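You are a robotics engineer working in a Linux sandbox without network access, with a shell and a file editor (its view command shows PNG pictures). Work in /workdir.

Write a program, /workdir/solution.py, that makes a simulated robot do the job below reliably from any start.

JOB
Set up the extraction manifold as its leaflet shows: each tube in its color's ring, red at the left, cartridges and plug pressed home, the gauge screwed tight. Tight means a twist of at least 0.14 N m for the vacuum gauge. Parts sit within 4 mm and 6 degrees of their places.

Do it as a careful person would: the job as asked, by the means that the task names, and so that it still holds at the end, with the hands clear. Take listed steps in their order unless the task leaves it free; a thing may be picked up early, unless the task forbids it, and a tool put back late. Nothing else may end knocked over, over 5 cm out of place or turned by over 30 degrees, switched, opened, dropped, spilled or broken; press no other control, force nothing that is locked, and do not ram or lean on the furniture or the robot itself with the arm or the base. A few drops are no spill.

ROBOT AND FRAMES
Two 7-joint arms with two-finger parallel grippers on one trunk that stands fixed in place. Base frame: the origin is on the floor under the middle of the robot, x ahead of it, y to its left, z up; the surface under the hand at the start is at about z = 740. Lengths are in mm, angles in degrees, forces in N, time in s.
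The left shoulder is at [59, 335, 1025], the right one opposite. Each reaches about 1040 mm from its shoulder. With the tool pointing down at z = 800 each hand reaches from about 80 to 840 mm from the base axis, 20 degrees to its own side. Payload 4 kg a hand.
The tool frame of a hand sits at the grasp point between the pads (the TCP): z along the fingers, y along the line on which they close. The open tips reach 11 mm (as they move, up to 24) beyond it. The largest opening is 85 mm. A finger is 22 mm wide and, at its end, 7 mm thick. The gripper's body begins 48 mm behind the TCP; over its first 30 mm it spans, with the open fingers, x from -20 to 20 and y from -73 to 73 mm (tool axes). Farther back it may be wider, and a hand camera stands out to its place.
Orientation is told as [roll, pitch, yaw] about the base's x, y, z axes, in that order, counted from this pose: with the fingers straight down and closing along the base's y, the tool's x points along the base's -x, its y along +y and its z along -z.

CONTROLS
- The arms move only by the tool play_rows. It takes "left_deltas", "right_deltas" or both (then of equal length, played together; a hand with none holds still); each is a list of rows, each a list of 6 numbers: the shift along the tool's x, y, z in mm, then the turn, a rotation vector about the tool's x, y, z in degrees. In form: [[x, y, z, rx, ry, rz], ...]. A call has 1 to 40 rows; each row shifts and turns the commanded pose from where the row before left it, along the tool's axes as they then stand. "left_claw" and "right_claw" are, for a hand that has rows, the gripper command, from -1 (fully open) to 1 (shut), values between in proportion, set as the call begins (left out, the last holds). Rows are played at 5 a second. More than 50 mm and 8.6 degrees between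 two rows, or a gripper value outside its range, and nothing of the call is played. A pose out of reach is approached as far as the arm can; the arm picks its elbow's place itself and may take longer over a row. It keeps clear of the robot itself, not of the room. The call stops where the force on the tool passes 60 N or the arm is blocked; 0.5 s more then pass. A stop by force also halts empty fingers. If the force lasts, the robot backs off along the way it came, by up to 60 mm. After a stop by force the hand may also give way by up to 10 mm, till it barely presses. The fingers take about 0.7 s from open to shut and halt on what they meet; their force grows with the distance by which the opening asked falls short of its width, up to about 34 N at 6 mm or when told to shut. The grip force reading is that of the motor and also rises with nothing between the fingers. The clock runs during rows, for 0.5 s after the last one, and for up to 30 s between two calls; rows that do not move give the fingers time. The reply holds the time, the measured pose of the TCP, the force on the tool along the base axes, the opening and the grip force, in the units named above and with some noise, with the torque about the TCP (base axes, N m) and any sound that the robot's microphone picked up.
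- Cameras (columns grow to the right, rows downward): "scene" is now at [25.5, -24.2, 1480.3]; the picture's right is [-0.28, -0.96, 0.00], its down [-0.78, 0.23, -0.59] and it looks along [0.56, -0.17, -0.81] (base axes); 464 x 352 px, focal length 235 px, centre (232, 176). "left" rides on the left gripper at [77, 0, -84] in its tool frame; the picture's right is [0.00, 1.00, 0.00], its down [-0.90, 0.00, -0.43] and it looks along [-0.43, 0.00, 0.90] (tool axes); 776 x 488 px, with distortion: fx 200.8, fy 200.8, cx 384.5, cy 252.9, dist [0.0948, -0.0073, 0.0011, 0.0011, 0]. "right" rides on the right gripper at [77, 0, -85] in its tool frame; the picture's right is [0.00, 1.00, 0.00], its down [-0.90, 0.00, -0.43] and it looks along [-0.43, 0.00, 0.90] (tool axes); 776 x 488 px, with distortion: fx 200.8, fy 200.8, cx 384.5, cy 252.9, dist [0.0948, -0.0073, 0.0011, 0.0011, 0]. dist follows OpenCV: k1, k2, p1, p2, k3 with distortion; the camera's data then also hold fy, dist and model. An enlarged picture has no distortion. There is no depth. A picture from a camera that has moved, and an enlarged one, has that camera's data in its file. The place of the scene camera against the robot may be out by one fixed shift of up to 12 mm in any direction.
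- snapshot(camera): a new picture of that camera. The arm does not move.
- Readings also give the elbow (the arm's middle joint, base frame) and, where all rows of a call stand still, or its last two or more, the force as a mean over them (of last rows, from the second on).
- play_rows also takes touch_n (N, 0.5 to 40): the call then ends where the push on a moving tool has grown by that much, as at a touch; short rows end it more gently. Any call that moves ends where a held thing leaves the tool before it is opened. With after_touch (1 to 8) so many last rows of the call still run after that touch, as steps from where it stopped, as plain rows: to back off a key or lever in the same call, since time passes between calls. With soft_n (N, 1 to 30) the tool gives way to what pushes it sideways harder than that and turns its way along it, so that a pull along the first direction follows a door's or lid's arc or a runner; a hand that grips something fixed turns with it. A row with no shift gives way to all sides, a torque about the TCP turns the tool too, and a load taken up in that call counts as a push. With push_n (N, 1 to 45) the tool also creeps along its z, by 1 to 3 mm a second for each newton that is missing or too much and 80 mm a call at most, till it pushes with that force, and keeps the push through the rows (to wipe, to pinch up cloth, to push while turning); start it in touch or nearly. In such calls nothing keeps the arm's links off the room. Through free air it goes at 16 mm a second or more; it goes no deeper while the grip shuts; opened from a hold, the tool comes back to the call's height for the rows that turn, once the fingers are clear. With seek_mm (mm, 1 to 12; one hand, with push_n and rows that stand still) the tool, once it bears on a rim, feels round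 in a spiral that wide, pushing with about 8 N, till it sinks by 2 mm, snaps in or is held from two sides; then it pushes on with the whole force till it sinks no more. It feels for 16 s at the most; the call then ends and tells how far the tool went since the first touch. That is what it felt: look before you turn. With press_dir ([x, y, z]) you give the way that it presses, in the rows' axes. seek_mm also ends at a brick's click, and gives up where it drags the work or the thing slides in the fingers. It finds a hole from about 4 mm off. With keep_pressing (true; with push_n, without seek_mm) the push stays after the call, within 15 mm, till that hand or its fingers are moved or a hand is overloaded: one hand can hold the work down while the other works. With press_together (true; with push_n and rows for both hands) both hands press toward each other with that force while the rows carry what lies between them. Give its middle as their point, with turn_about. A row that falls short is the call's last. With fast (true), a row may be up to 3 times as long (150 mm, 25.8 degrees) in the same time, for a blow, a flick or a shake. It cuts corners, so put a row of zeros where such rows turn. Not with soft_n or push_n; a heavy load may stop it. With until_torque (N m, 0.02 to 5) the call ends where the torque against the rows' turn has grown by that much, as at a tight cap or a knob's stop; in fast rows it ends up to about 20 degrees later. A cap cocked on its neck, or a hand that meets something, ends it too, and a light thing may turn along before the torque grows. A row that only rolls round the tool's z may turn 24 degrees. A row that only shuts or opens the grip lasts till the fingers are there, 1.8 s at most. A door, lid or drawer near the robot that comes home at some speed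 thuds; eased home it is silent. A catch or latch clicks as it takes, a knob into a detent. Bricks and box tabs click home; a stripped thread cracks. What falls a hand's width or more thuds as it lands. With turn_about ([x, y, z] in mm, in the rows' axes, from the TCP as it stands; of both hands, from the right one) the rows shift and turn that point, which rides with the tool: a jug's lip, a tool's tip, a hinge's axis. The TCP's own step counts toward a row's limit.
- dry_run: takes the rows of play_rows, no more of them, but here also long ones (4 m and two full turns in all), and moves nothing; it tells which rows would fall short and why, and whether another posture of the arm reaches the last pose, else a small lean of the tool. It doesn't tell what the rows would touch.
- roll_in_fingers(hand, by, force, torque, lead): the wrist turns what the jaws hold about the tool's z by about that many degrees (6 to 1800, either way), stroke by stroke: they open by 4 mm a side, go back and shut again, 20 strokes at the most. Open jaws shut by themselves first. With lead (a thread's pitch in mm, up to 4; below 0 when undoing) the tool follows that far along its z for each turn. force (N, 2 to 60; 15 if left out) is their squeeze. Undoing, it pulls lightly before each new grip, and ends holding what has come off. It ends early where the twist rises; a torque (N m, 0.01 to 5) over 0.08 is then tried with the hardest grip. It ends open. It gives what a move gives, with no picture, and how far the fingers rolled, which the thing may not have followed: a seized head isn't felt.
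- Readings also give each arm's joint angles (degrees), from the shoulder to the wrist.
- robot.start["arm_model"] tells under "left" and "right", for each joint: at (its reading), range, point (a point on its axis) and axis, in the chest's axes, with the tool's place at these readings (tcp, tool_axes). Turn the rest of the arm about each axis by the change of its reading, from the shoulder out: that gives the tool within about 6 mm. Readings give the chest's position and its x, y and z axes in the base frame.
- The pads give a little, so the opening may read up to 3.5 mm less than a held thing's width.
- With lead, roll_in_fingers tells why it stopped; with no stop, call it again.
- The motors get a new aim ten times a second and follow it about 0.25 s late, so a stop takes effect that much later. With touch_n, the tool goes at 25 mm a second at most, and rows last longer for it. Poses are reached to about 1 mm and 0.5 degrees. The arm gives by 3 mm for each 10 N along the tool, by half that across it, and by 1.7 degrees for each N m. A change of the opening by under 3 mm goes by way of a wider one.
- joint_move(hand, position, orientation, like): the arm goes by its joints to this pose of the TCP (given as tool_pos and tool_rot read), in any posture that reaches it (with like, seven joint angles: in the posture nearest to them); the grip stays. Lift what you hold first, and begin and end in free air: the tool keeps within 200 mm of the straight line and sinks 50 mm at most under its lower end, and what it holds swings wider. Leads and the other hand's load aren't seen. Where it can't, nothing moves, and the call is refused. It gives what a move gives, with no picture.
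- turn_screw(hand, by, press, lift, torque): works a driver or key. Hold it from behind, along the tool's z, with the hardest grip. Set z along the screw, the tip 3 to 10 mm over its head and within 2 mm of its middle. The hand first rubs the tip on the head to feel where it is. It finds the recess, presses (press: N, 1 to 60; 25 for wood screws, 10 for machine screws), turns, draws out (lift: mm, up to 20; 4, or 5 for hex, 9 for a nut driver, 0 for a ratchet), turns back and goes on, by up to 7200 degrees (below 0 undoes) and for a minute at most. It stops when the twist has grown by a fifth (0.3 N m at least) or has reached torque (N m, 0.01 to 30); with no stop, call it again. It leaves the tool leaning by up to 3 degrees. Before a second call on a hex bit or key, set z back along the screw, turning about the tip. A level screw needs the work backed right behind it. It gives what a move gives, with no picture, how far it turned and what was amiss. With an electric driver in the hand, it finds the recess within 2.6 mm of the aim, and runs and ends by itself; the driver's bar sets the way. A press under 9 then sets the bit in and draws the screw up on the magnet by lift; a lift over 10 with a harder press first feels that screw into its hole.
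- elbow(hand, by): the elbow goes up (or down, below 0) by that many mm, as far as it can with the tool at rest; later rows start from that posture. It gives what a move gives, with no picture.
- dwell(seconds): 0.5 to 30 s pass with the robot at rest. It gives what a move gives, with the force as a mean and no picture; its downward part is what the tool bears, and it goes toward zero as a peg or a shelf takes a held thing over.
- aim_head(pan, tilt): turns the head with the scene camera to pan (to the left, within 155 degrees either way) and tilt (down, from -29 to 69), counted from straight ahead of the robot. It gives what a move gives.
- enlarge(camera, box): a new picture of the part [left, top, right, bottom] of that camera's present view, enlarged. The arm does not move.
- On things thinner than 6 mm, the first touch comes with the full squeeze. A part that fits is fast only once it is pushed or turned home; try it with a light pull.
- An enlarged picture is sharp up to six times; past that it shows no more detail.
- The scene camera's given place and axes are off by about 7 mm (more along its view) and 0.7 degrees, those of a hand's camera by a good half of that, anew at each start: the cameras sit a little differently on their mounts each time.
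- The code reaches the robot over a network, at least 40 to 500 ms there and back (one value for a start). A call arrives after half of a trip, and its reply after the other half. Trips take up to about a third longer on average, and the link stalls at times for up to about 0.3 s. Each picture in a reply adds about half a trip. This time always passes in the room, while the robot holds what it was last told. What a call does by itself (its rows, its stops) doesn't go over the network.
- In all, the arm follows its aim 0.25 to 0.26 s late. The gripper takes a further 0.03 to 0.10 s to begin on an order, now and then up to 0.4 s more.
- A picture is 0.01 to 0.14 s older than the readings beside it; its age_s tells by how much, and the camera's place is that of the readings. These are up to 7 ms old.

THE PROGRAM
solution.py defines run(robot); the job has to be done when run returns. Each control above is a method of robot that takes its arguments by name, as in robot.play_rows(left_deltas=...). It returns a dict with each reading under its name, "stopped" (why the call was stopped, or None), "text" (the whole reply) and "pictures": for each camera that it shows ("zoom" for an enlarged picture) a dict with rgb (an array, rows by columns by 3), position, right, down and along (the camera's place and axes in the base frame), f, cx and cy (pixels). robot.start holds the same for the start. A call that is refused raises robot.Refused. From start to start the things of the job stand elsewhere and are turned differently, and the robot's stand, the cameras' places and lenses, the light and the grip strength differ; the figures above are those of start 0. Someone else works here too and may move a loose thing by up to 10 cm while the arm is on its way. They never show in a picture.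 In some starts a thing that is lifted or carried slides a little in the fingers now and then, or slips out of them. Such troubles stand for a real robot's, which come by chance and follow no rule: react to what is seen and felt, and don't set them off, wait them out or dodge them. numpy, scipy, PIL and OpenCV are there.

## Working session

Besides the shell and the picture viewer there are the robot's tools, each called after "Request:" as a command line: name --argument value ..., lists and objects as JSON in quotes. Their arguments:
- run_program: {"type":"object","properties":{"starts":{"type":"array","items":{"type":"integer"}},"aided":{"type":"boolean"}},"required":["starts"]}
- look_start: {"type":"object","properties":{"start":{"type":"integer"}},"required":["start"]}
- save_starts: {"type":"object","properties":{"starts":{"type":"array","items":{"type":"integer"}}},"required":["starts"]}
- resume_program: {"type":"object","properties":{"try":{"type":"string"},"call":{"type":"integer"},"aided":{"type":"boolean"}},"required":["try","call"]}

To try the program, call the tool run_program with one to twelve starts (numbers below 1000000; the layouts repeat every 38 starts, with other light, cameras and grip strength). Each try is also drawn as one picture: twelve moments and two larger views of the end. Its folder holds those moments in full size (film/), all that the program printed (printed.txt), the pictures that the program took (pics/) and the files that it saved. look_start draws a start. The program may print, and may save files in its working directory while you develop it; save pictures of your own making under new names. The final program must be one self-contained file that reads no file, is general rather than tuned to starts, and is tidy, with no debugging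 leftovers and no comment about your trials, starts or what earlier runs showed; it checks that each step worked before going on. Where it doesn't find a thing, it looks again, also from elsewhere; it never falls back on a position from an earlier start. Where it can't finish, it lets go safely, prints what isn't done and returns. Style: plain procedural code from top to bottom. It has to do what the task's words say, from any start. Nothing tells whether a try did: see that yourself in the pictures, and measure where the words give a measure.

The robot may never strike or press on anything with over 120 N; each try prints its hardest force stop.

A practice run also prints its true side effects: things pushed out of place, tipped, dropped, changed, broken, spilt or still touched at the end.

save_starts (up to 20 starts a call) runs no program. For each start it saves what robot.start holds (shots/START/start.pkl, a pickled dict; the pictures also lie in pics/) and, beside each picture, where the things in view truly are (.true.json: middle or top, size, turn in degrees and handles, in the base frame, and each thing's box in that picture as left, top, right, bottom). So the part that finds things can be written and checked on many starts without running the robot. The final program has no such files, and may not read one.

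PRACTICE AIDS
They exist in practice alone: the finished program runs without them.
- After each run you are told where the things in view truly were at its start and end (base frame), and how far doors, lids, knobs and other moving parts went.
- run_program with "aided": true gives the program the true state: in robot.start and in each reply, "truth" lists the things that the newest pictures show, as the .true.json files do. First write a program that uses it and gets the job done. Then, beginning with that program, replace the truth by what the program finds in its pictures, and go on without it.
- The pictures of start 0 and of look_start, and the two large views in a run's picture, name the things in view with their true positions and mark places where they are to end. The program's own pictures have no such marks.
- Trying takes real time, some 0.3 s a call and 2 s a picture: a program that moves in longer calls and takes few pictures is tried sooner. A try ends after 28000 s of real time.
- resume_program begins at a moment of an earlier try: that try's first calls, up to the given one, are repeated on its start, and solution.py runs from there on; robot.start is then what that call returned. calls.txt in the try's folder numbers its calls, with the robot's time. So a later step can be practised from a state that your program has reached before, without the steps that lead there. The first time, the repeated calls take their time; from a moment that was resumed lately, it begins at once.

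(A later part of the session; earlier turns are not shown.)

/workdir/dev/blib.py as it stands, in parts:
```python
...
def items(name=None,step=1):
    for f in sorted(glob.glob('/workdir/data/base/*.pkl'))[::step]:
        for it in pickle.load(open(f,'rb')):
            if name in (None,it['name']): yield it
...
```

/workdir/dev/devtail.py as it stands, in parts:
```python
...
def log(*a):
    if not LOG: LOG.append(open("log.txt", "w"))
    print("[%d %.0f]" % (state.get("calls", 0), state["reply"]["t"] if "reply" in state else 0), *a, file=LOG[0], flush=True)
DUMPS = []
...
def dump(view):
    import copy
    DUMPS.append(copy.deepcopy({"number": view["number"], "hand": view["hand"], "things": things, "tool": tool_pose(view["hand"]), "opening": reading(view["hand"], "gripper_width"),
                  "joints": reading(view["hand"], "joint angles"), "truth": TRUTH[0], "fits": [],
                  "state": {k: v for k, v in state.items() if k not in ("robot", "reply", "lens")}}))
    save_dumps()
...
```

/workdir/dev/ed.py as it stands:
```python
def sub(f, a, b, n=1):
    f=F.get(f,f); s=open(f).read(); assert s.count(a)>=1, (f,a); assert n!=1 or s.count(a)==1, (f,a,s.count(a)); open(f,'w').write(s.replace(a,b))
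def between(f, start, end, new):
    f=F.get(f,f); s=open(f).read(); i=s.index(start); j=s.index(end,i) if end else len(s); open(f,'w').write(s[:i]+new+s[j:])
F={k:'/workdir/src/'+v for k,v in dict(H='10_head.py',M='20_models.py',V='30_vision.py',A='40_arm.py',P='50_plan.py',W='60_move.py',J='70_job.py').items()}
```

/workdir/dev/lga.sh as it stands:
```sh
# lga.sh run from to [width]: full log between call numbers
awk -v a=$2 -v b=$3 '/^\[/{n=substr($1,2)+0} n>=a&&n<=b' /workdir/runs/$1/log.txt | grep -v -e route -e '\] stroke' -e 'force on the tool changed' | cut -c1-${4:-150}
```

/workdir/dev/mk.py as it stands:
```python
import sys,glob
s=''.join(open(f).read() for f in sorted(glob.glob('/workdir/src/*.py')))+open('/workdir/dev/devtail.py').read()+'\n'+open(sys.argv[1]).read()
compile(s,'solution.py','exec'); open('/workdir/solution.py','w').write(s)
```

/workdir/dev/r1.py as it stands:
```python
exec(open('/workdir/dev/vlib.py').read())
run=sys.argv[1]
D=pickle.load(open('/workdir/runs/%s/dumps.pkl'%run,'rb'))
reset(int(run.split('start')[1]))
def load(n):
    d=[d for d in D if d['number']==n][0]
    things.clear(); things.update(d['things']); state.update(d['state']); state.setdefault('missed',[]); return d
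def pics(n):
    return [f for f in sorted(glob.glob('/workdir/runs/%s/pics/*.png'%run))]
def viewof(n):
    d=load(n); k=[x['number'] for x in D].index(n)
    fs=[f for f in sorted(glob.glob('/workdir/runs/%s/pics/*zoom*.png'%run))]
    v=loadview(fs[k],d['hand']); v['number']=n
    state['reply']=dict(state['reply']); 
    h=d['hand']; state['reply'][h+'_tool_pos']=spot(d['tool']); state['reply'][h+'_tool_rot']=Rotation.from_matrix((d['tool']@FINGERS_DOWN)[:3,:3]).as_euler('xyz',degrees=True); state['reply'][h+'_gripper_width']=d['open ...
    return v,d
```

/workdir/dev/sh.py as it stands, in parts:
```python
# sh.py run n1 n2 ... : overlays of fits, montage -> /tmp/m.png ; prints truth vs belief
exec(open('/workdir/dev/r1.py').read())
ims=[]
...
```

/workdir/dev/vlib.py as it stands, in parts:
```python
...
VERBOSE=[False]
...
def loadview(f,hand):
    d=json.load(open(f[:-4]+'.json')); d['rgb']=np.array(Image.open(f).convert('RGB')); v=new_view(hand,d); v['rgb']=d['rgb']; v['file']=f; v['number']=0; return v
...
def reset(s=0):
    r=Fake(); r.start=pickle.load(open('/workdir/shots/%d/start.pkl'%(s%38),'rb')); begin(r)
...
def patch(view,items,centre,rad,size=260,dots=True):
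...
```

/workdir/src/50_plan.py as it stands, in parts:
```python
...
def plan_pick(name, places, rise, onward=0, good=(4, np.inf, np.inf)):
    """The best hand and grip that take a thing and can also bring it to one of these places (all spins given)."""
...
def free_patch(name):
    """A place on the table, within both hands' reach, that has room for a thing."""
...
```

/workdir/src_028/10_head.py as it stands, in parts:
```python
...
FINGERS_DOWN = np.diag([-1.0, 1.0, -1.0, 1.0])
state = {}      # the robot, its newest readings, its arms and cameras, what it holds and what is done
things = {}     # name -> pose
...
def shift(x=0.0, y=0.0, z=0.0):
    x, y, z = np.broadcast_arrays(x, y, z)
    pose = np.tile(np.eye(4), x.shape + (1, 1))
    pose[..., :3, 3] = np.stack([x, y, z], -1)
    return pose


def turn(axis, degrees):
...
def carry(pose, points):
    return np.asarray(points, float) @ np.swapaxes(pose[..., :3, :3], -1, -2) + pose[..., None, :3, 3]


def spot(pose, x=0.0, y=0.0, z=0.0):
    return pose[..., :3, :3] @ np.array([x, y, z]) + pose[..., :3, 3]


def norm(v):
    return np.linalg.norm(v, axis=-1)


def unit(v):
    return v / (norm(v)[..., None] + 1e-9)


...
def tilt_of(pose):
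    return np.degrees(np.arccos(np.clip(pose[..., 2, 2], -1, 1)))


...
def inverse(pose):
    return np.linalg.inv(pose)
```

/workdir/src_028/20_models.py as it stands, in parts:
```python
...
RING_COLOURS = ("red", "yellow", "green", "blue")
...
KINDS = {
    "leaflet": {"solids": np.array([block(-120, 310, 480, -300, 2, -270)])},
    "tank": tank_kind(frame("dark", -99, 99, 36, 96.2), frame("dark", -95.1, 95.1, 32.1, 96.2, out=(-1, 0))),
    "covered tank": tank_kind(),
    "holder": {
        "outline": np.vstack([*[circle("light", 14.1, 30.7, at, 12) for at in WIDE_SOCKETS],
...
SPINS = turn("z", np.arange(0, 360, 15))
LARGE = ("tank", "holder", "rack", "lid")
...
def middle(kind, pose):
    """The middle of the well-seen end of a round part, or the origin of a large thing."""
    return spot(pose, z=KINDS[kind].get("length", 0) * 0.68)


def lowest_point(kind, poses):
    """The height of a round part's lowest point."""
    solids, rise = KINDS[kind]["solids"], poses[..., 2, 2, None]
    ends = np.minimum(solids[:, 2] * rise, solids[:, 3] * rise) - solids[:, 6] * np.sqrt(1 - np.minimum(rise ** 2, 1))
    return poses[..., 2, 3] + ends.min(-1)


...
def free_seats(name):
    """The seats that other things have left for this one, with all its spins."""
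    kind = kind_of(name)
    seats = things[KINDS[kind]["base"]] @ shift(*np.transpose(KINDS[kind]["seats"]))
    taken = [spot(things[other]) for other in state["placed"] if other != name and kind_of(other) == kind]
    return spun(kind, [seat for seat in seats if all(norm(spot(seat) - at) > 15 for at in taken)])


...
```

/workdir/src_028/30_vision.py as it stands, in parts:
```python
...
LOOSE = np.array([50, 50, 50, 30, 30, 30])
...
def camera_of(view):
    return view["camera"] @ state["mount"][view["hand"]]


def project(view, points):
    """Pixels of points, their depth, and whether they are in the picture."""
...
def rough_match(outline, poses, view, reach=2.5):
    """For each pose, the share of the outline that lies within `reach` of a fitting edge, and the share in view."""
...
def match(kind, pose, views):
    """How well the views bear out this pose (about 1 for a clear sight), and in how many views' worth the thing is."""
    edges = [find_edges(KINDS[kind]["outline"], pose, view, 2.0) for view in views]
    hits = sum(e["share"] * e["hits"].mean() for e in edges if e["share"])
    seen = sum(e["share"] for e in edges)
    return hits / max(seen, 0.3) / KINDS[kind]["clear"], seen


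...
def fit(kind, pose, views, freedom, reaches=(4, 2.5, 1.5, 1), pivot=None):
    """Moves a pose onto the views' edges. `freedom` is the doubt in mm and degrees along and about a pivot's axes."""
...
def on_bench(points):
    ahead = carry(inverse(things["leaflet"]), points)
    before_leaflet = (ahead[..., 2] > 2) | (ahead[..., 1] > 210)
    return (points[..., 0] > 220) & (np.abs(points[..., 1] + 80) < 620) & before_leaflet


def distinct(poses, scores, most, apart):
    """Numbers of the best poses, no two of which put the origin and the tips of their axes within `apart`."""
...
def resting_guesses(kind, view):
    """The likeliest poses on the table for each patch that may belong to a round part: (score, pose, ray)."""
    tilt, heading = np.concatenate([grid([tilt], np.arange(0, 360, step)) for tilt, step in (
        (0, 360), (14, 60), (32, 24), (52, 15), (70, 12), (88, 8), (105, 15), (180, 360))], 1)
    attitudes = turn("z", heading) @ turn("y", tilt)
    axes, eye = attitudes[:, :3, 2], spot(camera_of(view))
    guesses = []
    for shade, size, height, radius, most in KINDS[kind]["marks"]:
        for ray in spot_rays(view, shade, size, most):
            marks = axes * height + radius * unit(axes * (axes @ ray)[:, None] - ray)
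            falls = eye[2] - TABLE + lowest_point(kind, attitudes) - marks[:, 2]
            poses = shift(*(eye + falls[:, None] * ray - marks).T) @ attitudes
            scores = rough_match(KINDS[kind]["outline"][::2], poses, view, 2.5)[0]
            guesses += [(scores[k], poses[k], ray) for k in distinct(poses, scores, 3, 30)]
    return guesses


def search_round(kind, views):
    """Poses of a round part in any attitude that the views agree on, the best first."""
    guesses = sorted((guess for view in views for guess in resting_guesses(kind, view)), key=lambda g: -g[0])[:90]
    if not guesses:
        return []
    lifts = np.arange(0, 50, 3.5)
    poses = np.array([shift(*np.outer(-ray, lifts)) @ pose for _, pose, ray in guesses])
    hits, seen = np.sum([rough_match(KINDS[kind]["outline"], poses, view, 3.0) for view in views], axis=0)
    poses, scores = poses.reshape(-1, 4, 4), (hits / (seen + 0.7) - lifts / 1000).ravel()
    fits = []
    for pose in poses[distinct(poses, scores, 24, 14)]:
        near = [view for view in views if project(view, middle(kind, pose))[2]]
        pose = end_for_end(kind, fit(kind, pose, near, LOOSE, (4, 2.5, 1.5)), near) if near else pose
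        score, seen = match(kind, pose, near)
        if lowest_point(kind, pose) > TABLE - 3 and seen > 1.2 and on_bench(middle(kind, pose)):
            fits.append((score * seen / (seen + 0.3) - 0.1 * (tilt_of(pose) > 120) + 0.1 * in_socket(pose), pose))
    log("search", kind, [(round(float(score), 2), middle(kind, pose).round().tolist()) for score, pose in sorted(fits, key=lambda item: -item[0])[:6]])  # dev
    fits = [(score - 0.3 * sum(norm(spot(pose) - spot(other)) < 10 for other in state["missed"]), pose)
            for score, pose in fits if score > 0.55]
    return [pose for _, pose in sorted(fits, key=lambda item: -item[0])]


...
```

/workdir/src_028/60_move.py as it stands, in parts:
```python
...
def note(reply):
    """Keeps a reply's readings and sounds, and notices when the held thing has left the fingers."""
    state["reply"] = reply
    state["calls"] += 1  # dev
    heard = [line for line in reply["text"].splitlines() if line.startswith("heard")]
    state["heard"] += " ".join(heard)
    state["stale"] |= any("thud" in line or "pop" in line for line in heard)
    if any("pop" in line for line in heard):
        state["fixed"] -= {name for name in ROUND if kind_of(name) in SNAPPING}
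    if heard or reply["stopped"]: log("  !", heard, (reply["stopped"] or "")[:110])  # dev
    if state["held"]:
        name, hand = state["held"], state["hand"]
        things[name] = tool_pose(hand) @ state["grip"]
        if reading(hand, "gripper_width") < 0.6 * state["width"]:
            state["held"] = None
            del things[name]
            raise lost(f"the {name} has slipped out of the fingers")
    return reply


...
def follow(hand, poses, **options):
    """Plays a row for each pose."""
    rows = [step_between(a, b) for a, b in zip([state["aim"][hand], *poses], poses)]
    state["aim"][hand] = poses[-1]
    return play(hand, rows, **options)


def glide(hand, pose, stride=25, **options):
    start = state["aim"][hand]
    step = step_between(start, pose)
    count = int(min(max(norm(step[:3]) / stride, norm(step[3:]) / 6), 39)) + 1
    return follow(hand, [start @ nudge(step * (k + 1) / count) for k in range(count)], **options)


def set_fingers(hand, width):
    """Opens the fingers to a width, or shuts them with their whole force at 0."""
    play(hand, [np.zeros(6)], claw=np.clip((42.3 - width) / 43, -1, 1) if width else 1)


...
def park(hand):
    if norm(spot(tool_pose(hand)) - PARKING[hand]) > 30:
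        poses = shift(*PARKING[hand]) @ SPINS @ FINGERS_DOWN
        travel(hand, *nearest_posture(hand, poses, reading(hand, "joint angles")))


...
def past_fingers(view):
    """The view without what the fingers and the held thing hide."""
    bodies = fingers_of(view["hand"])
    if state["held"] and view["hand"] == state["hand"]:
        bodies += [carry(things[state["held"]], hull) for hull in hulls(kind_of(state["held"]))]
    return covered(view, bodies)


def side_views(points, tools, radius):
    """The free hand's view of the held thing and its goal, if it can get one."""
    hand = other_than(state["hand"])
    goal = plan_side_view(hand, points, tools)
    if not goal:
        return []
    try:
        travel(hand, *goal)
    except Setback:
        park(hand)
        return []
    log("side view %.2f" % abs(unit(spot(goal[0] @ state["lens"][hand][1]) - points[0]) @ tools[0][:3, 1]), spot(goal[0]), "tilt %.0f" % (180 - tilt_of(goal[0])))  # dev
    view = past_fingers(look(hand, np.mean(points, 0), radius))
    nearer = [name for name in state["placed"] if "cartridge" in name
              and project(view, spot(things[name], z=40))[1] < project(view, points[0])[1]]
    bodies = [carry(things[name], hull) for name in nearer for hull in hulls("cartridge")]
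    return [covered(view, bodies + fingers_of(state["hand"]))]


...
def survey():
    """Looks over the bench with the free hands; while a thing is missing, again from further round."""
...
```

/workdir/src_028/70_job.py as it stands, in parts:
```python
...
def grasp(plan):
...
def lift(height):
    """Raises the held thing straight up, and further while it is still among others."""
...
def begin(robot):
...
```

```bash
cd /workdir; grep -e twist -e '\] stroke' -e STROKES runs/028_start74/log.txt | tail -8 | cut -c1-150; echo; sh dev/lga.sh 028_start76 296 380 170 | grep -v '^  ' | grep -v -e 'refresh' -e '\]     ' | head -40
```

```text
[378 940] stroke [-0.7  1.5 -3.4] [0.05, -0.08, -0.07] [-0.1 -0.5 -0.6]
[382 950] stroke [ 0.1  0.4 -0.2] [-0.02, -0.03, -0.15] [ 0.1 -0.6 -0.3]
[389 959] twist 1067 0.064 [0.1 0.2 0. ]
[396 968] twist 1070 0.101 [ 0.2  0.5 -0.5]
[403 978] twist 1073 0.147 [-0.5 -0.2  0.2]
[410 987] twist 1076 0.133 [0.3 0.  0.7]
[417 996] twist 1079 0.160 [-0.3 -0.1  0.2]
[427 1011] twist 1082 0.502 [-2.1 -0.2  0.1]

[297 687] lowered 1.9 off [ 0.  -0.1] [-0.2 -0.3 -0.2] True
[300 691] PICK plug right cost 8.0 w 16.0 tilt 40 part [400.  -19.7 748. ] pitch 50
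[307 714] track plug [[1.28, 1.0]] [0.5 5.9 0. ] 307
[307 714] SETBACK the plug has moved
[325 759] survey 0 missing [] 
[325 759] PICK plug right cost 8.0 w 16.0 tilt 39 part [400.4 -15.9 746.4] pitch 50
[330 772] track plug [[1.13, 1.0]] [-0.4 -0.2  0. ] 330
[332 778] at plug [ 1.1  1.  -0.6  0.1 -0.2  0.1] [ 0.1  0.6 -0.1] opening 28.0
[333 778] grip 16.1 41.7 [0.4 0.  0.2]
[334 781] put cost 2.9
[341 798] side view 0.69 [ 406.7 -219.9  963.1] tilt 46
[343 798] held held plug [[0.93, 1.0], [0.45, 0.1]] [ 6  1  3 10 10  9  8  5  6  9] 0 [-0.7 -0.   0.1 -0.2  1.3 -0.2] 342
[343 798] track tank [[1.03, 0.55], [0.94, 0.89]] [-0.2  0.2  0. ] 342
[346 805] lowered 6.7 off [ 0.1 -0.7] [-0.3  1.3  0.1] True
[347 809]   ! ['heard: snap'] 
[347 809] pressed -0.6 [-3.7 -1.2 10.5] False
[351 814] PICK gauge right cost 2.5 w 40.0 tilt 20 part [706.3 103.1 751.5] pitch -20
[360 832] track gauge [[1.28, 1.0]] [-0.  -0.9 -0. ] 360
[362 837] at gauge [ 0.8 -1.4  0.1  0.  -0.   0.1] [0.3 0.4 0.2] opening 52.0
[363 838] grip 39.7 41.6 [ 0.3 -0.1  0.2]
[364 840] put cost 1.1
[365 842] REFUSED right [ 33.8  49.1 -18.5  37.5  28.   80.5 135.1] [ -3.7  28.9   0.   72.9 -20.5  77.4 -90.3] [ 582.7 -263.  1038.3]
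[369 861] side view 0.75 [ 414.8 -127.2 1060.7] tilt 35
[371 861] held held gauge [[1.16, 1.0], [1.19, 0.38]] [36  9 11 33 32 36 24  5  3  3] 5 [ 0.4 -0.6 -0.3  0.4 -1.9 -0. ] 370
[371 861] track tank [[1.01, 0.61], [1.19, 0.56]] [-1.2 -0.3 -0. ] 370
[374 869] lowered -0.2 off [0.3 0.5] [ 0.  -0.1  0.9] True
[378 872] confirm gauge 1.14 1.00 [-0.4  0.2 -1.2  0.1  0.5  0. ] 378
[378 872] STROKES cost 3.9 right 60 tilt 8
```

```bash
cd /workdir; python - <<'EOF'
import glob,re
for d in sorted(glob.glob('runs/02[78]_*')):
    out=[];last=None
    for l in open(d+'/log.txt'):
        m=re.match(r'\[(\d+) \d+\] twist (\S+) (\S+)',l)
        if m:
            n=int(m[1]); out.append(('| ' if last and n-last>7 else '')+m[3][1:] if m[3][0]=='0' else m[3]); last=n
    s=[l for l in open(d+'/log.txt') if 'STROKES' in l]
    print(d[-7:],s[-1].split()[-4:] if s else '',' '.join(out))
EOF
sed -n 416,432p runs/028_start74/calls.txt
```

```text
start45 ['right', '60', 'tilt', '8'] .157 .187 .212
start48 ['left', '60', 'tilt', '8'] .170 .200
start51 ['right', '60', 'tilt', '8'] .145 .151 .203
start54 ['left', '60', 'tilt', '8'] .106 .189 .218
start55 ['right', '60', 'tilt', '8'] .149 .082 .118 .165 .197
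start56 ['left', '60', 'tilt', '8'] .134 .179 .186 .206
start57  
start58 ['right', '60', 'tilt', '8'] .155 .162 .167 .194
start59 ['right', '60', 'tilt', '8'] .131 .194
start60 ['right', '60', 'tilt', '8'] .171 .150 .178 .207
start61 ['right', '60', 'tilt', '8'] .150 .196
start62 ['right', '60', 'tilt', '8'] .180 .182 .232
start63 ['right', '60', 'tilt', '8'] .160 .176 .193
start65 ['left', '60', 'tilt', '8'] .159 .168 .186 .209
start66  
start69 ['left', '60', 'tilt', '8'] .152 .192
start70 ['right', '60', 'tilt', '8'] .149 .202
start71 ['left', '60', 'tilt', '8'] .144 .191
start72 ['right', '60', 'tilt', '8'] .168 .196
start73 ['right', '60', 'tilt', '8'] .172 .206
start74 ['right', '60', 'tilt', '8'] .064 .101 .147 .133 .160 | .502
start75  
start76 ['right', '60', 'tilt', '8'] .167 .177 .177 .166 | .226
start95 ['left', '60', 'tilt', '0'] .153 .173 .183 .193
416 994.7 s dwell
417 996.0 s dwell
418 997.4 s play_rows
419 1000.3 s play_rows
420 1001.8 s play_rows
421 1002.8 s play_rows
422 1004.1 s dwell
423 1005.5 s dwell
424 1006.8 s dwell
425 1008.1 s dwell
426 1009.5 s dwell
427 1010.8 s dwell
428 1012.0 s play_rows
429 1014.1 s play_rows
430 1015.4 s play_rows
431 1017.5 s joint_move
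432 1020.5 s joint_move
```

```bash
cd /workdir; export OMP_NUM_THREADS=1 OPENBLAS_NUM_THREADS=1; cat > /tmp/q.py <<'EOF'
sys_argv=None
import sys; sys.argv=['x','028_start66']
exec(open('/workdir/dev/r1.py').read())
ns=[d['number'] for d in D][:16]; print(ns)
ims=[]
for n in ns:
    v,d=viewof(n)
    if v['hand']=='left':
        g=shift(795,137,740)
        print(n,project(v,np.array([795,137,770.])))
        ims.append(patch(v,[('gauge',g)],(795,137,765),70,dots=False))
Image.fromarray(np.vstack([np.hstack(ims[:4]),np.hstack(ims[4:8])])).save('/tmp/m.png')
load(ns[-1]); print(things['leaflet'], on_bench(np.array([795,137,770.])[None]), carry(inverse(things['leaflet']),[[795,137,770.]]))
EOF
python /tmp/q.py
```

```text
[3, 5, 7, 9, 12, 14, 16, 18, 21, 24, 26, 28, 31, 33, 35, 37]
12 (array([178.73, 381.71]), np.float64(508.47209639378383), np.True_)
14 (array([344.02, 310.17]), np.float64(471.8661529349345), np.True_)
16 (array([228.9 , -93.49]), np.float64(276.11658865317133), np.False_)
18 (array([524.4 , 227.39]), np.float64(374.29312328510815), np.True_)
31 (array([157.13, 373.37]), np.float64(521.1312886050379), np.True_)
33 (array([257.04, 197.36]), np.float64(412.0951225132022), np.True_)
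35 (array([319.08, -89.63]), np.float64(279.7190042491731), np.False_)
37 (array([441.4 , 354.04]), np.float64(425.39368333286245), np.True_)
[[   0.5    -0.01   -0.87  825.07]
 [   0.      1.     -0.01 -158.  ]
 [   0.87    0.      0.5   744.5 ]
 [   0.      0.      0.      1.  ]] [ True] [[  8.34 295.25  36.56]]
```

View /tmp/m.png

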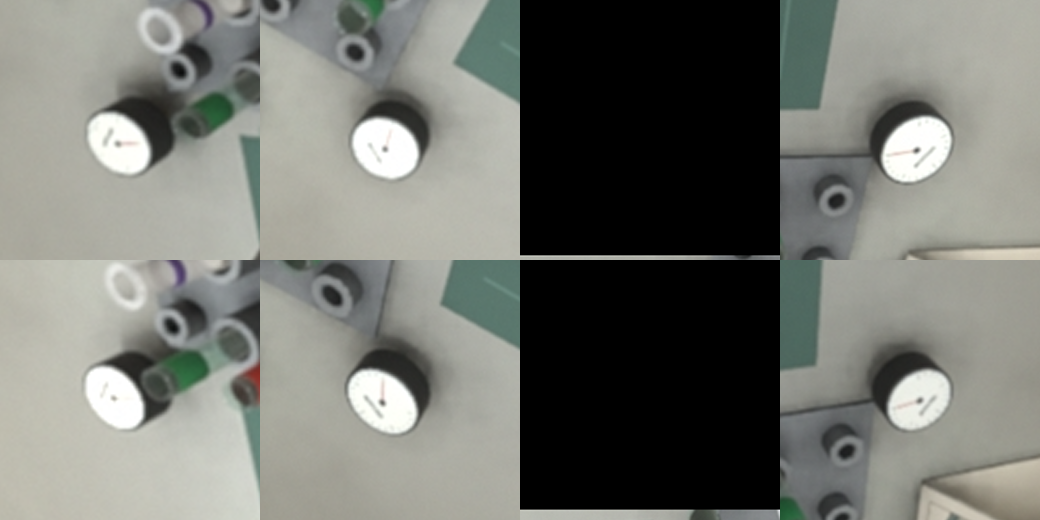

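```bash
cd /workdir; export OMP_NUM_THREADS=1 OPENBLAS_NUM_THREADS=1; cat > /tmp/q.py <<'EOF'
import sys; sys.argv=['x','028_start66']
exec(open('/workdir/dev/r1.py').read())
ns=[d['number'] for d in D][:8]
V=[viewof(n)[0] for n in ns]; load([d['number'] for d in D][9])
g=shift(795,137,740)
print('true', match('gauge',g,V)); p=fit('gauge',g,V,LOOSE); print(spot(p),tilt_of(p),match('gauge',p,V), lowest_point('gauge',p))
allg=[]
for v in V:
    gs=resting_guesses('gauge',v); allg+=gs
    near=[(round(float(s),2),round(float(tilt_of(p)))) for s,p,r in gs if norm(middle('gauge',p)-middle('gauge',g))<25]
    print(v['number'],len(gs),near, np.round(rough_match(KINDS['gauge']['outline'][::2],p[None],v,2.5),2).ravel())
allg.sort(key=lambda g:-g[0]); print([round(float(g[0]),2) for g in allg[:90:10]])
VERBOSE[0]=True; search_round('gauge',V)
EOF
python /tmp/q.py
```

```text
true (np.float64(0.930190989437616), np.float64(3.142857142857143))
[795.99 136.09 739.88] 2.5044388078629196 (np.float64(0.9780294133128284), np.float64(3.1607142857142856)) 739.705645709311
3 85 [] [0. 0.]
5 86 [(0.29, 70), (0.25, 70), (0.22, 88)] [0.14 0.14]
7 87 [] [0. 0.]
9 87 [] [0. 0.]
12 87 [(0.11, 32), (0.49, 105)] [0.65 1.  ]
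14 74 [(0.28, 14), (0.41, 52), (0.39, 105), (0.37, 70)] [0.58 1.  ]
16 86 [] [0. 0.]
18 85 [(0.36, 14), (0.26, 32), (0.39, 52), (0.36, 70), (0.34, 88)] [0.52 1.  ]
[0.76, 0.58, 0.56, 0.52, 0.49, 0.47, 0.46, 0.44, 0.43]
search gauge [(0.34, [835.0, -22.0, 774.0]), (0.34, [561.0, -442.0, 787.0]), (0.32, [836.0, -26.0, 773.0]), (0.32, [524.0, -334.0, 762.0]), (0.3, [832.0, -24.0, 777.0]), (0.29, [530.0, -322.0, 758.0])]
```

```bash
cd /workdir; export OMP_NUM_THREADS=1 OPENBLAS_NUM_THREADS=1; df -h . | tail -1; du -sh data runs; ls -d runs/*/pics | wc -l; cat dev/truth.py; cat > dev/mksurv.py <<'EOF'
# mksurv.py RUN.. : copies the first survey (8 views) of each try, with the calibrated state and the truth, to data/surv
import sys,glob,pickle,shutil,os
for run in sys.argv[1:]:
  for r in sorted(glob.glob('/workdir/runs/%s_*'%run)):
    fs=sorted(glob.glob(r+'/pics/*zoom*.png'))
    if len(fs)<9: continue
    D=pickle.load(open(r+'/dumps.pkl','rb'))
    n=[k for k,d in enumerate(D) if d['state']['calibrated']][0]
    out='/workdir/data/surv/'+os.path.basename(r); os.makedirs(out,exist_ok=True)
    for k,f in enumerate(fs[:n]): shutil.copy(f,out+'/%d.png'%k); shutil.copy(f[:-4]+'.json',out+'/%d.json'%k)
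    pickle.dump(D[:n+1],open(out+'/d.pkl','wb'))
EOF
python dev/mksurv.py 022 023 027 028; ls data/surv | wc -l; python - <<'EOF'
import pickle
D=pickle.load(open('/workdir/data/surv/028_start66/d.pkl','rb')); print(len(D), type(D[0]['truth'])); t=D[5]['truth']; print(t[0] if isinstance(t,list) else t.keys()); print([x for x in t if 'cartridge' in x['name']][:2])
EOF
```

```text
/dev/vda        252G  4.9G   77G   6% /
660M	data
2.6G	runs
80
import json
def truth(s):
    seen={}
    for c in ['scene','left','right']:
        d=json.load(open(f'/workdir/shots/{s}/pics/000_{c}.true.json'))
        for t in d['things']:
            seen[(t['name'],tuple(t.get('centre',[])))]=t
    return list(seen.values())
48
9 <class 'list'>
{'name': 'glass manifold tank', 'centre': [499.0, -206.0, 788.0], 'size': [262.0, 86.0, 97.0], 'yaw': -89.0, 'tilt': 0, 'foot_top_z': [740.0, 837.0]}
[{'name': 'extraction cartridge', 'centre': [463.0, 22.0, 749.0], 'size': [22.0, 22.0, 75.0], 'yaw': 17.0, 'tilt': 87, 'foot_top_z': [736.0, 762.0]}, {'name': 'extraction cartridge', 'centre': [627.0, 52.0, 782.0], 'size': [22.0, 22.0, 75.0], 'yaw': -90.0, 'tilt': 3, 'foot_top_z': [744.0, 821.0]}]
```

```bash
cd /workdir; export OMP_NUM_THREADS=1 OPENBLAS_NUM_THREADS=1; cat > dev/se.py <<'EOF'
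# se.py part nparts [kinds]: search_round on saved surveys; prints per kind the rank of each true thing among guesses / candidates, and its score
exec(open('/workdir/dev/vlib.py').read())
import os
NAMES={'gauge':'vacuum gauge','plug':'vent plug','cartridge':'extraction cartridge',**{c+' tube':c+' collection tube' for c in RING_COLOURS}}
def surveys(part=0,n=1):
    for r in sorted(glob.glob('/workdir/data/surv/*'))[part::n]:
        D=pickle.load(open(r+'/d.pkl','rb')); reset(int(r.split('start')[1])); d=D[-1]
        state['mount']=d['state']['mount']; things.update({k:v for k,v in d['things'].items() if k in LARGE+('leaflet',)})
        V=[]
        for k,x in enumerate(D[:8]):
            h=x['hand']; state['reply']=dict(state['reply']); state['reply'][h+'_tool_pos']=spot(x['tool']); state['reply'][h+'_tool_rot']=Rotation.from_matrix((x['tool']@FINGERS_DOWN)[:3,:3]).as_euler('xyz',degrees=True)
            V.append(past_fingers(loadview(r+'/%d.png'%k,h)))
        T={(t['name'],tuple(t['centre'])):t for x in D[:8] for t in x['truth'] or [] if 'centre' in t}
        yield os.path.basename(r),V,list(T.values())
def centre(kind,p): return spot(p,z=KINDS[kind]['length']/2)
if __name__=='__main__' and sys.argv[0].endswith('se.py'):
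  kinds=sys.argv[3].split(',') if len(sys.argv)>3 else ['gauge','plug','cartridge','red tube','yellow tube']
  rg=resting_guesses
  for name,V,T in surveys(int(sys.argv[1]),int(sys.argv[2])):
    line=name[2:3]+name[-3:]
    for kind in kinds:
        G=[]
        def resting_guesses(k,v):
            g=rg(k,v); G.extend(g); return g
        t=time.time(); found=search_round(kind,V); t=time.time()-t; G.sort(key=lambda g:-g[0])
        line+=' | %s %.1fs'%(kind[:3],t)
        true=[x for x in T if x['name']==NAMES[kind]]
        for x in true:
            rank=[k for k,g in enumerate(G) if norm(centre(kind,g[1])-x['centre'])<14 and abs(tilt_of(g[1])-x['tilt'])<20]
            hit=[k for k,p in enumerate(found) if norm(centre(kind,p)-x['centre'])<5 and abs(tilt_of(p)-x['tilt'])<12]
            line+=' %s:%s'%(rank[0] if rank else '-', '%.2f'%match(kind,found[hit[0]],V)[0] if hit else 'MISS')
        ghosts=[p for p in found if all(norm(centre(kind,p)-x['centre'])>25 for x in true)]
        if ghosts: line+=' ghost%.2f'%match(kind,ghosts[0],V)[0]
    print(line,flush=True)
EOF
(timeout 560 python dev/se.py 0 2 gauge,plug,cartridge > /tmp/a0.txt &  timeout 560 python dev/se.py 1 2 gauge,plug,cartridge > /tmp/a1.txt; wait); cat /tmp/a0.txt /tmp/a1.txt
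```

```text
2t38 | gau 2.2s 108:1.07 | plu 1.2s 6:0.96 ghost0.70 | car 1.5s 2:1.14 8:1.16 21:1.17 0:1.19
2t44 | gau 2.1s 2:1.16 | plu 0.9s 0:1.27 ghost0.78 | car 1.5s 12:1.16 2:1.12 0:1.17 5:1.23 ghost0.88
2t48 | gau 2.0s 3:1.03 | plu 0.9s 0:1.25 ghost0.59 | car 1.3s 1:1.14 4:1.18 11:1.15 0:1.07
2t51 | gau 2.0s 2:1.00 | plu 0.8s 0:1.22 ghost0.69 | car 1.6s 0:1.24 19:1.16 3:1.40 7:0.98 ghost1.00
2t55 | gau 2.2s 0:0.98 | plu 0.9s 0:1.27 ghost0.71 | car 1.6s 11:1.03 19:1.13 1:1.19 0:1.37 ghost0.95
2t67 | gau 2.0s 0:0.95 | plu 0.9s 0:1.21 ghost0.74 | car 1.8s 2:1.11 31:1.19 1:1.23 0:1.19 ghost0.87
3t38 | gau 2.1s 49:1.08 | plu 1.2s 15:0.96 | car 1.5s 1:1.14 18:1.16 11:1.17 0:1.19
3t40 | gau 2.0s 0:0.95 | plu 0.8s 0:1.14 ghost0.76 | car 1.0s 0:0.97 3:1.05 5:1.10 2:1.10 ghost0.73
3t43 | gau 2.0s 12:1.02 | plu 0.9s 0:1.10 ghost0.62 | car 1.2s 2:0.99 16:1.12 4:1.06 0:1.15 ghost0.85
3t46 | gau 2.0s 0:1.13 | plu 0.8s 0:1.09 | car 1.6s 1:0.99 2:1.22 23:1.11 0:1.16 ghost0.91
3t49 | gau 1.9s 6:1.07 | plu 1.0s 18:1.12 ghost0.76 | car 1.4s 3:1.09 6:1.23 0:1.21 11:1.19 ghost0.85
3t52 | gau 2.0s 0:1.18 | plu 0.7s 0:1.28 ghost0.71 | car 1.0s 0:1.21 7:1.25 2:1.29 5:1.29
7t45 | gau 2.0s 166:1.04 | plu 0.8s 0:1.03 ghost0.70 | car 1.3s 0:1.10 6:1.17 8:1.19 4:1.18
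7t51 | gau 2.0s 6:1.00 | plu 0.8s 0:1.20 ghost0.60 | car 1.6s 0:1.25 22:1.18 2:1.40 7:0.98 ghost0.84
7t55 | gau 2.1s 0:0.98 | plu 0.9s 0:1.29 ghost0.70 | car 1.6s 11:1.03 15:1.15 1:1.18 0:1.37 ghost0.84
7t57 | gau 2.0s 0:1.20 | plu 0.9s 0:1.20 | car 1.6s 0:1.27 37:1.12 9:1.17 1:1.23 ghost0.91
7t59 | gau 2.0s 12:1.02 | plu 0.8s 1:1.18 ghost0.70 | car 1.4s 1:0.98 7:1.18 8:1.16 0:1.17 ghost0.69
7t61 | gau 2.0s 0:1.13 | plu 0.9s 1:1.27 ghost0.66 | car 1.4s 2:1.13 24:1.14 23:1.18 0:1.29 ghost0.96
8t63 | gau 2.1s 2:1.01 | plu 0.9s 0:1.23 ghost0.70 | car 1.6s 1:1.08 7:1.14 4:1.15 0:1.20 ghost0.78
8t66 | gau 2.1s 151:MISS | plu 0.9s 0:1.12 ghost0.68 | car 1.4s 3:0.99 7:1.16 0:1.08 10:1.14
8t70 | gau 2.3s 41:1.03 | plu 0.8s 0:1.20 ghost0.63 | car 1.5s 0:1.10 15:1.08 6:1.11 1:1.01 ghost0.78
8t72 | gau 2.3s 1:1.04 | plu 0.8s 0:1.11 ghost0.58 | car 1.5s 2:1.06 7:1.15 5:1.11 0:1.03 ghost0.82
8t74 | gau 2.0s 2:1.11 | plu 0.8s 0:1.23 ghost0.73 | car 1.6s 3:1.10 0:1.18 13:1.17 8:1.03 ghost0.80
8t76 | gau 2.1s 97:1.05 | plu 1.2s 14:0.97 ghost0.64 | car 1.4s 4:1.15 6:1.15 14:1.15 0:1.24 ghost0.80
2t41 | gau 2.2s 1:1.13 | plu 0.8s 0:1.09 ghost0.75 | car 1.5s 6:1.11 14:1.18 0:1.37 11:1.26 ghost0.98
2t45 | gau 2.2s 257:1.04 | plu 0.8s 0:1.05 ghost0.68 | car 1.5s 0:1.09 11:1.16 7:1.17 3:1.18
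2t50 | gau 2.0s 1:1.13 | plu 0.8s 0:1.26 | car 1.5s 0:1.45 31:1.19 3:1.29 16:1.26 ghost0.93
2t53 | gau 2.0s 6:1.12 | plu 0.9s 2:1.20 | car 1.3s 1:1.27 2:1.11 9:1.11 0:0.79 ghost0.78
2t64 | gau 1.9s 0:1.19 | plu 0.8s 0:1.19 ghost0.69 | car 1.1s 1:1.15 14:1.25 0:1.10 7:1.24
2t68 | gau 2.2s 0:1.26 | plu 0.9s 8:0.69 ghost0.76 | car 1.2s 0:1.27 2:1.13 7:1.19 6:1.21 ghost0.80
3t39 | gau 2.0s 0:1.09 | plu 0.8s 1:1.28 ghost0.71 | car 1.5s 6:1.08 0:1.29 17:1.17 8:1.24 ghost0.92
3t42 | gau 2.2s 103:MISS | plu 0.8s 1:1.19 ghost0.60 | car 1.1s 0:1.09 9:1.16 7:1.00 4:1.06
3t44 | gau 1.9s 1:1.17 | plu 0.7s 0:1.28 ghost0.86 | car 1.4s 6:1.17 0:1.10 1:1.17 14:1.24
3t47 | gau 2.2s 72:0.95 | plu 0.7s 0:1.13 ghost0.60 | car 1.7s 11:1.00 2:1.05 6:1.16 0:1.07 ghost0.77
3t50 | gau 2.1s 0:1.14 | plu 0.7s 0:1.28 ghost0.84 | car 1.5s 0:1.44 32:1.20 3:1.30 15:1.24 ghost0.95
3t53 | gau 2.0s 4:1.10 | plu 0.9s 2:1.19 | car 1.2s 1:1.27 7:1.14 8:1.12 0:0.79 ghost0.74
7t48 | gau 2.0s 11:1.01 | plu 0.8s 5:1.25 ghost0.72 | car 1.2s 0:1.12 6:1.16 9:1.12 1:1.06 ghost0.75
7t54 | gau 1.9s 0:1.08 | plu 1.0s 0:1.21 | car 1.9s 1:1.21 0:1.31 5:1.30 3:1.25 ghost0.96
7t56 | gau 2.2s 41:1.11 | plu 0.9s 0:1.24 ghost0.65 | car 1.7s 1:1.20 22:1.17 0:1.06 4:1.25 ghost0.84
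7t58 | gau 2.0s 0:1.10 | plu 0.9s 2:1.27 ghost0.61 | car 1.4s 41:1.16 17:1.15 10:1.20 0:1.33 ghost0.91
7t60 | gau 2.0s 72:0.97 | plu 0.8s 0:1.20 ghost0.58 | car 1.9s 0:1.08 14:1.01 1:1.03 7:0.99 ghost0.74
7t62 | gau 2.2s 12:1.09 | plu 1.0s 1:1.24 ghost0.65 | car 1.7s 41:1.06 29:1.05 2:1.26 0:1.30
8t65 | gau 1.9s 39:1.03 | plu 0.9s 4:1.25 ghost0.66 | car 1.3s 1:1.03 6:1.08 0:1.28 17:1.16 ghost0.95
8t69 | gau 1.9s 1:1.14 | plu 0.8s 0:1.17 ghost0.75 | car 1.1s 0:1.04 1:1.19 4:1.21 6:1.24
8t71 | gau 1.9s 0:1.13 | plu 0.7s 0:1.25 ghost0.69 | car 1.6s 10:1.11 0:1.39 2:1.15 5:1.40 ghost0.96
8t73 | gau 1.9s 1:1.05 | plu 0.8s 0:1.20 ghost0.72 | car 1.7s 0:1.10 23:1.16 5:1.18 4:1.01 ghost0.81
8t75 | gau 2.1s 55:1.08 | plu 0.8s 0:1.26 ghost0.68 | car 1.4s 1:1.04 11:1.13 0:1.20 5:1.18
8t95 | gau 1.9s 5:1.03 | plu 0.9s 1:1.17 ghost0.58 | car 1.7s 1:1.03 3:1.01 7:0.99 0:1.09 ghost0.80
```

```bash
cd /workdir; export OMP_NUM_THREADS=1 OPENBLAS_NUM_THREADS=1; cat > /tmp/e.py <<'EOF'
exec(open('/workdir/dev/ed.py').read())
sub('V','''            scores = rough_match(KINDS[kind]["outline"][::2], poses, view, 2.5)[0]
            guesses +=''','''            scores = rough_match(KINDS[kind]["outline"][::2], poses, view, size / 2.5 + 1)[0]
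            poses = (shift(*np.transpose(about) * size / 3)[:, None] @ poses[np.argsort(-scores)[:16]]).reshape(-1, 4, 4)
            scores = rough_match(KINDS[kind]["outline"][::2], poses, view, 2.5)[0]
            guesses +=''')
sub('V','''    axes, eye = attitudes[:, :3, 2], spot(camera_of(view))
''','''    axes, eye, about = attitudes[:, :3, 2], spot(camera_of(view)), [(0, 0, 0), *spot(SPINS[::3], 1)]
''')
sub('V','key=lambda g: -g[0])[:90]','key=lambda g: -g[0])[:200]')
EOF
python /tmp/e.py; (timeout 560 python dev/se.py 0 2 gauge,plug,cartridge > /tmp/a0.txt &  timeout 560 python dev/se.py 1 2 gauge,plug,cartridge > /tmp/a1.txt; wait); cat /tmp/a0.txt /tmp/a1.txt | sed 's/ ghost[0-9.]*//g; s/:[01]\.[0-9]*//g' | paste - - | column -t -s$'\t'
```

```text
bash: column: command not found
```

```bash
cd /workdir; cat > dev/sesum.py <<'EOF'
import re,sys,numpy as np
R={}
for l in open('/tmp/a0.txt').readlines()+open('/tmp/a1.txt').readlines():
    name,*parts=l.strip().split(' | ')
    for p in parts:
        k,t,*items=p.split(); r=R.setdefault(k,{'t':[],'rank':[],'miss':[],'low':[],'ghost':[]}); r['t'].append(float(t[:-1]))
        for it in items:
            if it.startswith('ghost'): r['ghost'].append(float(it[5:])); continue
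            a,b=it.split(':'); r['rank'].append(999 if a=='-' else int(a))
            if b=='MISS': r['miss'].append(name)
            elif float(b)<.85: r['low'].append((name,b))
for k,r in R.items(): print(k,len(r['t']),'t %.1f'%np.mean(r['t']),'worst ranks',sorted(r['rank'])[-8:],'miss',r['miss'],'low',r['low'],'ghosts',len(r['ghost']),sorted(r['ghost'])[-3:])
EOF
python dev/sesum.py
```

```text
gau 48 t 3.2 worst ranks [29, 31, 33, 42, 45, 49, 59, 150] miss [] low [] ghosts 0 []
plu 48 t 0.9 worst ranks [3, 3, 4, 5, 5, 7, 9, 18] miss [] low [('2t68', '0.69')] ghosts 45 [0.85, 0.86, 0.87]
car 48 t 1.4 worst ranks [19, 19, 20, 20, 22, 22, 26, 43] miss [] low [('2t53', '0.79'), ('3t53', '0.79')] ghosts 32 [0.97, 0.98, 0.99]
```

```bash
cd /workdir; export OMP_NUM_THREADS=1 OPENBLAS_NUM_THREADS=1; cat > /tmp/e.py <<'EOF'
exec(open('/workdir/dev/ed.py').read())
sub('V','''    guesses = sorted((guess for view in views for guess in resting_guesses(kind, view)), key=lambda g: -g[0])[:200]
''','''    guesses = [guess for view in views for guess in resting_guesses(kind, view)]
''')
sub('V','''for k in distinct(poses, scores, 3, 30)]
    return guesses
''','''for k in distinct(poses, scores, 3, 30)]
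    return sorted(guesses, key=lambda guess: -guess[0])[:40]
''')
sub('/workdir/dev/se.py','G.extend(g); return g','G.extend([(-k,*x[1:]) for k,x in enumerate(g)]); return g')
sub('/workdir/dev/se.py','rank=[k for k,g in','rank=[-g[0] for k,g in')
sub('/workdir/dev/se.py',"rank[0] if rank else '-'","rank[1] if rank[1:] else '-'")
EOF
python /tmp/e.py; (timeout 570 python dev/se.py 0 2 > /tmp/a0.txt &  timeout 570 python dev/se.py 1 2 > /tmp/a1.txt; wait); python dev/sesum.py; grep -h -e ' -:' /tmp/a?.txt | cut -c1-150
```

```text
gau 48 t 4.4 worst ranks [5, 6, 7, 9, 13, 19, 32, 999] miss [] low [] ghosts 0 []
plu 48 t 1.0 worst ranks [0, 1, 2, 2, 2, 2, 3, 999] miss [] low [('2t68', '0.69')] ghosts 45 [0.85, 0.86, 0.87]
car 48 t 1.6 worst ranks [5, 5, 5, 5, 6, 7, 10, 999] miss [] low [('2t53', '0.79'), ('3t53', '0.79')] ghosts 32 [0.97, 0.98, 0.99]
red 48 t 1.2 worst ranks [2, 2, 2, 2, 2, 3, 3, 3] miss [] low [] ghosts 48 [1.1, 1.11, 1.16]
yel 48 t 1.5 worst ranks [2, 2, 2, 2, 2, 2, 2, 4] miss [] low [('3t40', '0.83')] ghosts 48 [0.95, 1.01, 1.03]
7t45 | gau 4.9s -:1.05 | plu 1.0s 0:1.03 ghost0.72 | car 1.5s 0:1.10 2:1.14 2:1.19 0:1.16 | red 1.3s 0:1.09 ghost0.92 | yel 1.6s 0:1.06 ghost0.70
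2t53 | gau 4.3s 3:1.11 | plu 0.9s 0:1.20 ghost0.76 | car 1.3s 0:1.27 1:1.11 3:1.11 -:0.79 ghost0.78 | red 1.2s 2:1.00 ghost0.99 | yel 1.7s 0:1.05 ghos
2t68 | gau 4.4s 0:1.25 | plu 1.0s -:0.69 ghost0.77 | car 1.2s 0:1.27 1:1.14 2:1.19 0:1.22 | red 1.0s 0:1.06 ghost1.02 | yel 1.3s 1:1.07 ghost0.66
```

```bash
cd /workdir; export OMP_NUM_THREADS=1 OPENBLAS_NUM_THREADS=1; mkdir -p data/keep; cp -r runs/028_start66 data/keep/; cat > /tmp/q.py <<'EOF'
import sys; sys.argv=['x','028_start66']
exec(open('/workdir/dev/r1.py').read())
ims=[]
for n in [165, 168, 170, 172, 175, 177, 179, 181, 185,188,190,192]:
    v,d=viewof(n)
    if project(v,np.array([794,-112,765.]))[2]: ims.append(patch(v,[],(794,-112,765),130,size=390,dots=False))
print(len(ims))
Image.fromarray(np.vstack([np.hstack(ims[:4]),np.hstack(ims[4:8])])).save('/tmp/m.png')
EOF
python /tmp/q.py
```

```text
7Traceback (most recent call last):
  File "/tmp/q.py", line 8, in <module>
    Image.fromarray(np.vstack([np.hstack(ims[:4]),np.hstack(ims[4:8])])).save('/tmp/m.png')
                    ~~~~~~~~~^^^^^^^^^^^^^^^^^^^^^^^^^^^^^^^^^^^^^^^^^^
    return _nx.concatenate(arrs, 0, dtype=dtype, casting=casting)
           ~~~~~~~~~~~~~~~^^^^^^^^^^^^^^^^^^^^^^^^^^^^^^^^^^^^^^^
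ValueError: all the input array dimensions except for the concatenation axis must match exactly, but along dimension 1, the array at index 0 has size 1560 and the array at index 1 has size 1170
```

View /tmp/m.png

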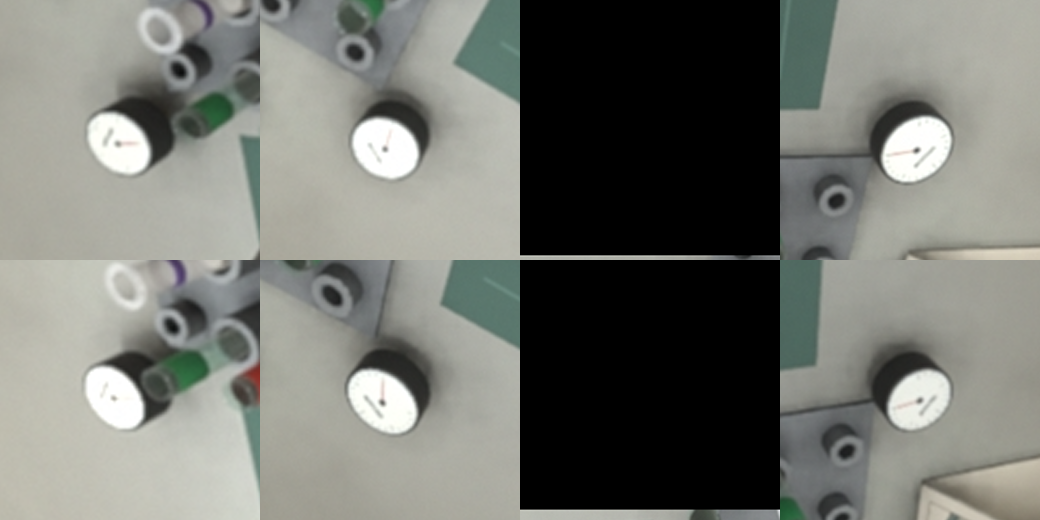

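```bash
cd /workdir; export OMP_NUM_THREADS=1 OPENBLAS_NUM_THREADS=1; sed -i 's/^print(len(ims))/ims+=[ims[0]*0]*8/' /tmp/q.py; python /tmp/q.py; diff -rq src src_028
```

```text
Files src/30_vision.py and src_028/30_vision.py differ
```

View /tmp/m.png

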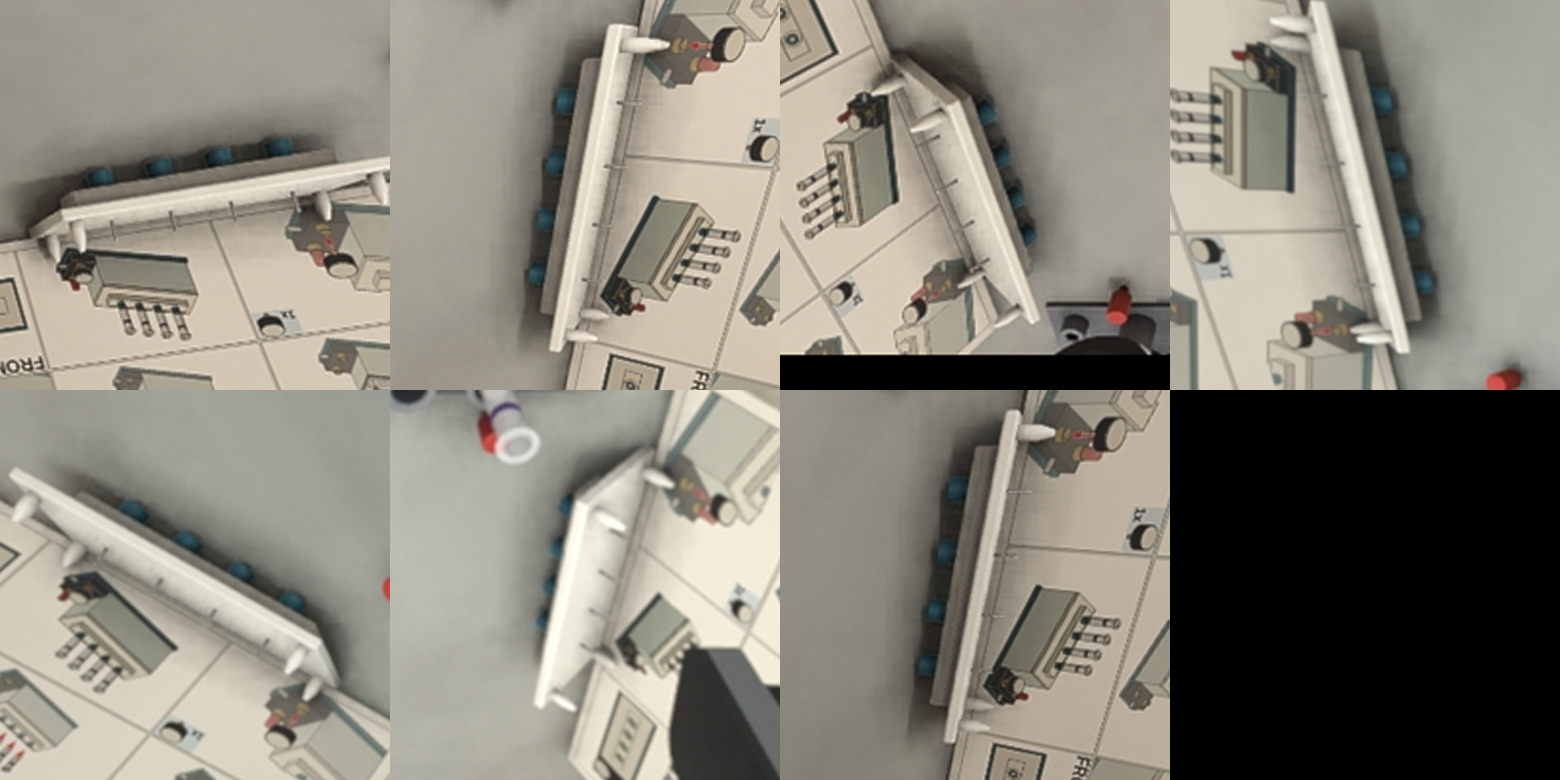

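```bash
cd /workdir; export OMP_NUM_THREADS=1 OPENBLAS_NUM_THREADS=1; cat > /tmp/e.py <<'EOF'
exec(open('/workdir/dev/ed.py').read())
sub('W','''    except Setback:
        park(hand)
        return []
''','''    except Setback:
        if not state["held"]:
            raise
        park(hand)
        return []
''')
sub('W','''            state["held"] = None
            del things[name]
''','''            state["held"] = None
            del things[name]
            set_fingers(hand, 40)
''')
EOF
python /tmp/e.py; cat > dev/x_drop.py <<'EOF'
def truth_of(name):
    key={'lid':'manifold lid','rack':'tube rack'}[name]
    for d in DUMPS[::-1][:8]:
        for t in d['truth'] or []:
            if t['name']==key: return t
def plain_run(robot):
    begin(robot); rng=np.random.default_rng(int(abs(robot.start['left_tool_pos'][0]*10)))
    survey()
    for name in ('rack','lid'):
        for k in range(3):
            try:
                if name not in things: break
                plan=plan_pick(name,free_seats(name),KINDS[name]['rise'])
                if plan['cost']==np.inf: break
                grasp(plan); lift(45); hand=state['hand']
                glide(hand,shift(z=rng.uniform(50,110))@state['aim'][hand])
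                way=unit((spot(free_patch(name))-spot(things[name]))*(1,1,0))*rng.uniform(10,40)
                before=spot(things[name]); state['held']=None; del things[name]
                follow(hand,[shift(*(way*j+(0,0,12*j)))@turn('z',0)@state['aim'][hand]@turn('z',4*j) for j in (1,2,3)],claw=-0.2)
                log('DROP',name,before,way)
            except Setback as e: log('SETBACK',e)
            state['held']=None
            survey(); t=truth_of(name); log('REST',name,t and (t['centre'],t['tilt'],t['yaw']),name in things)
            print(name,t and (t['centre'],t['tilt']),name in things)
EOF
python dev/mk.py dev/x_drop.py
```

```text
(no output)
```

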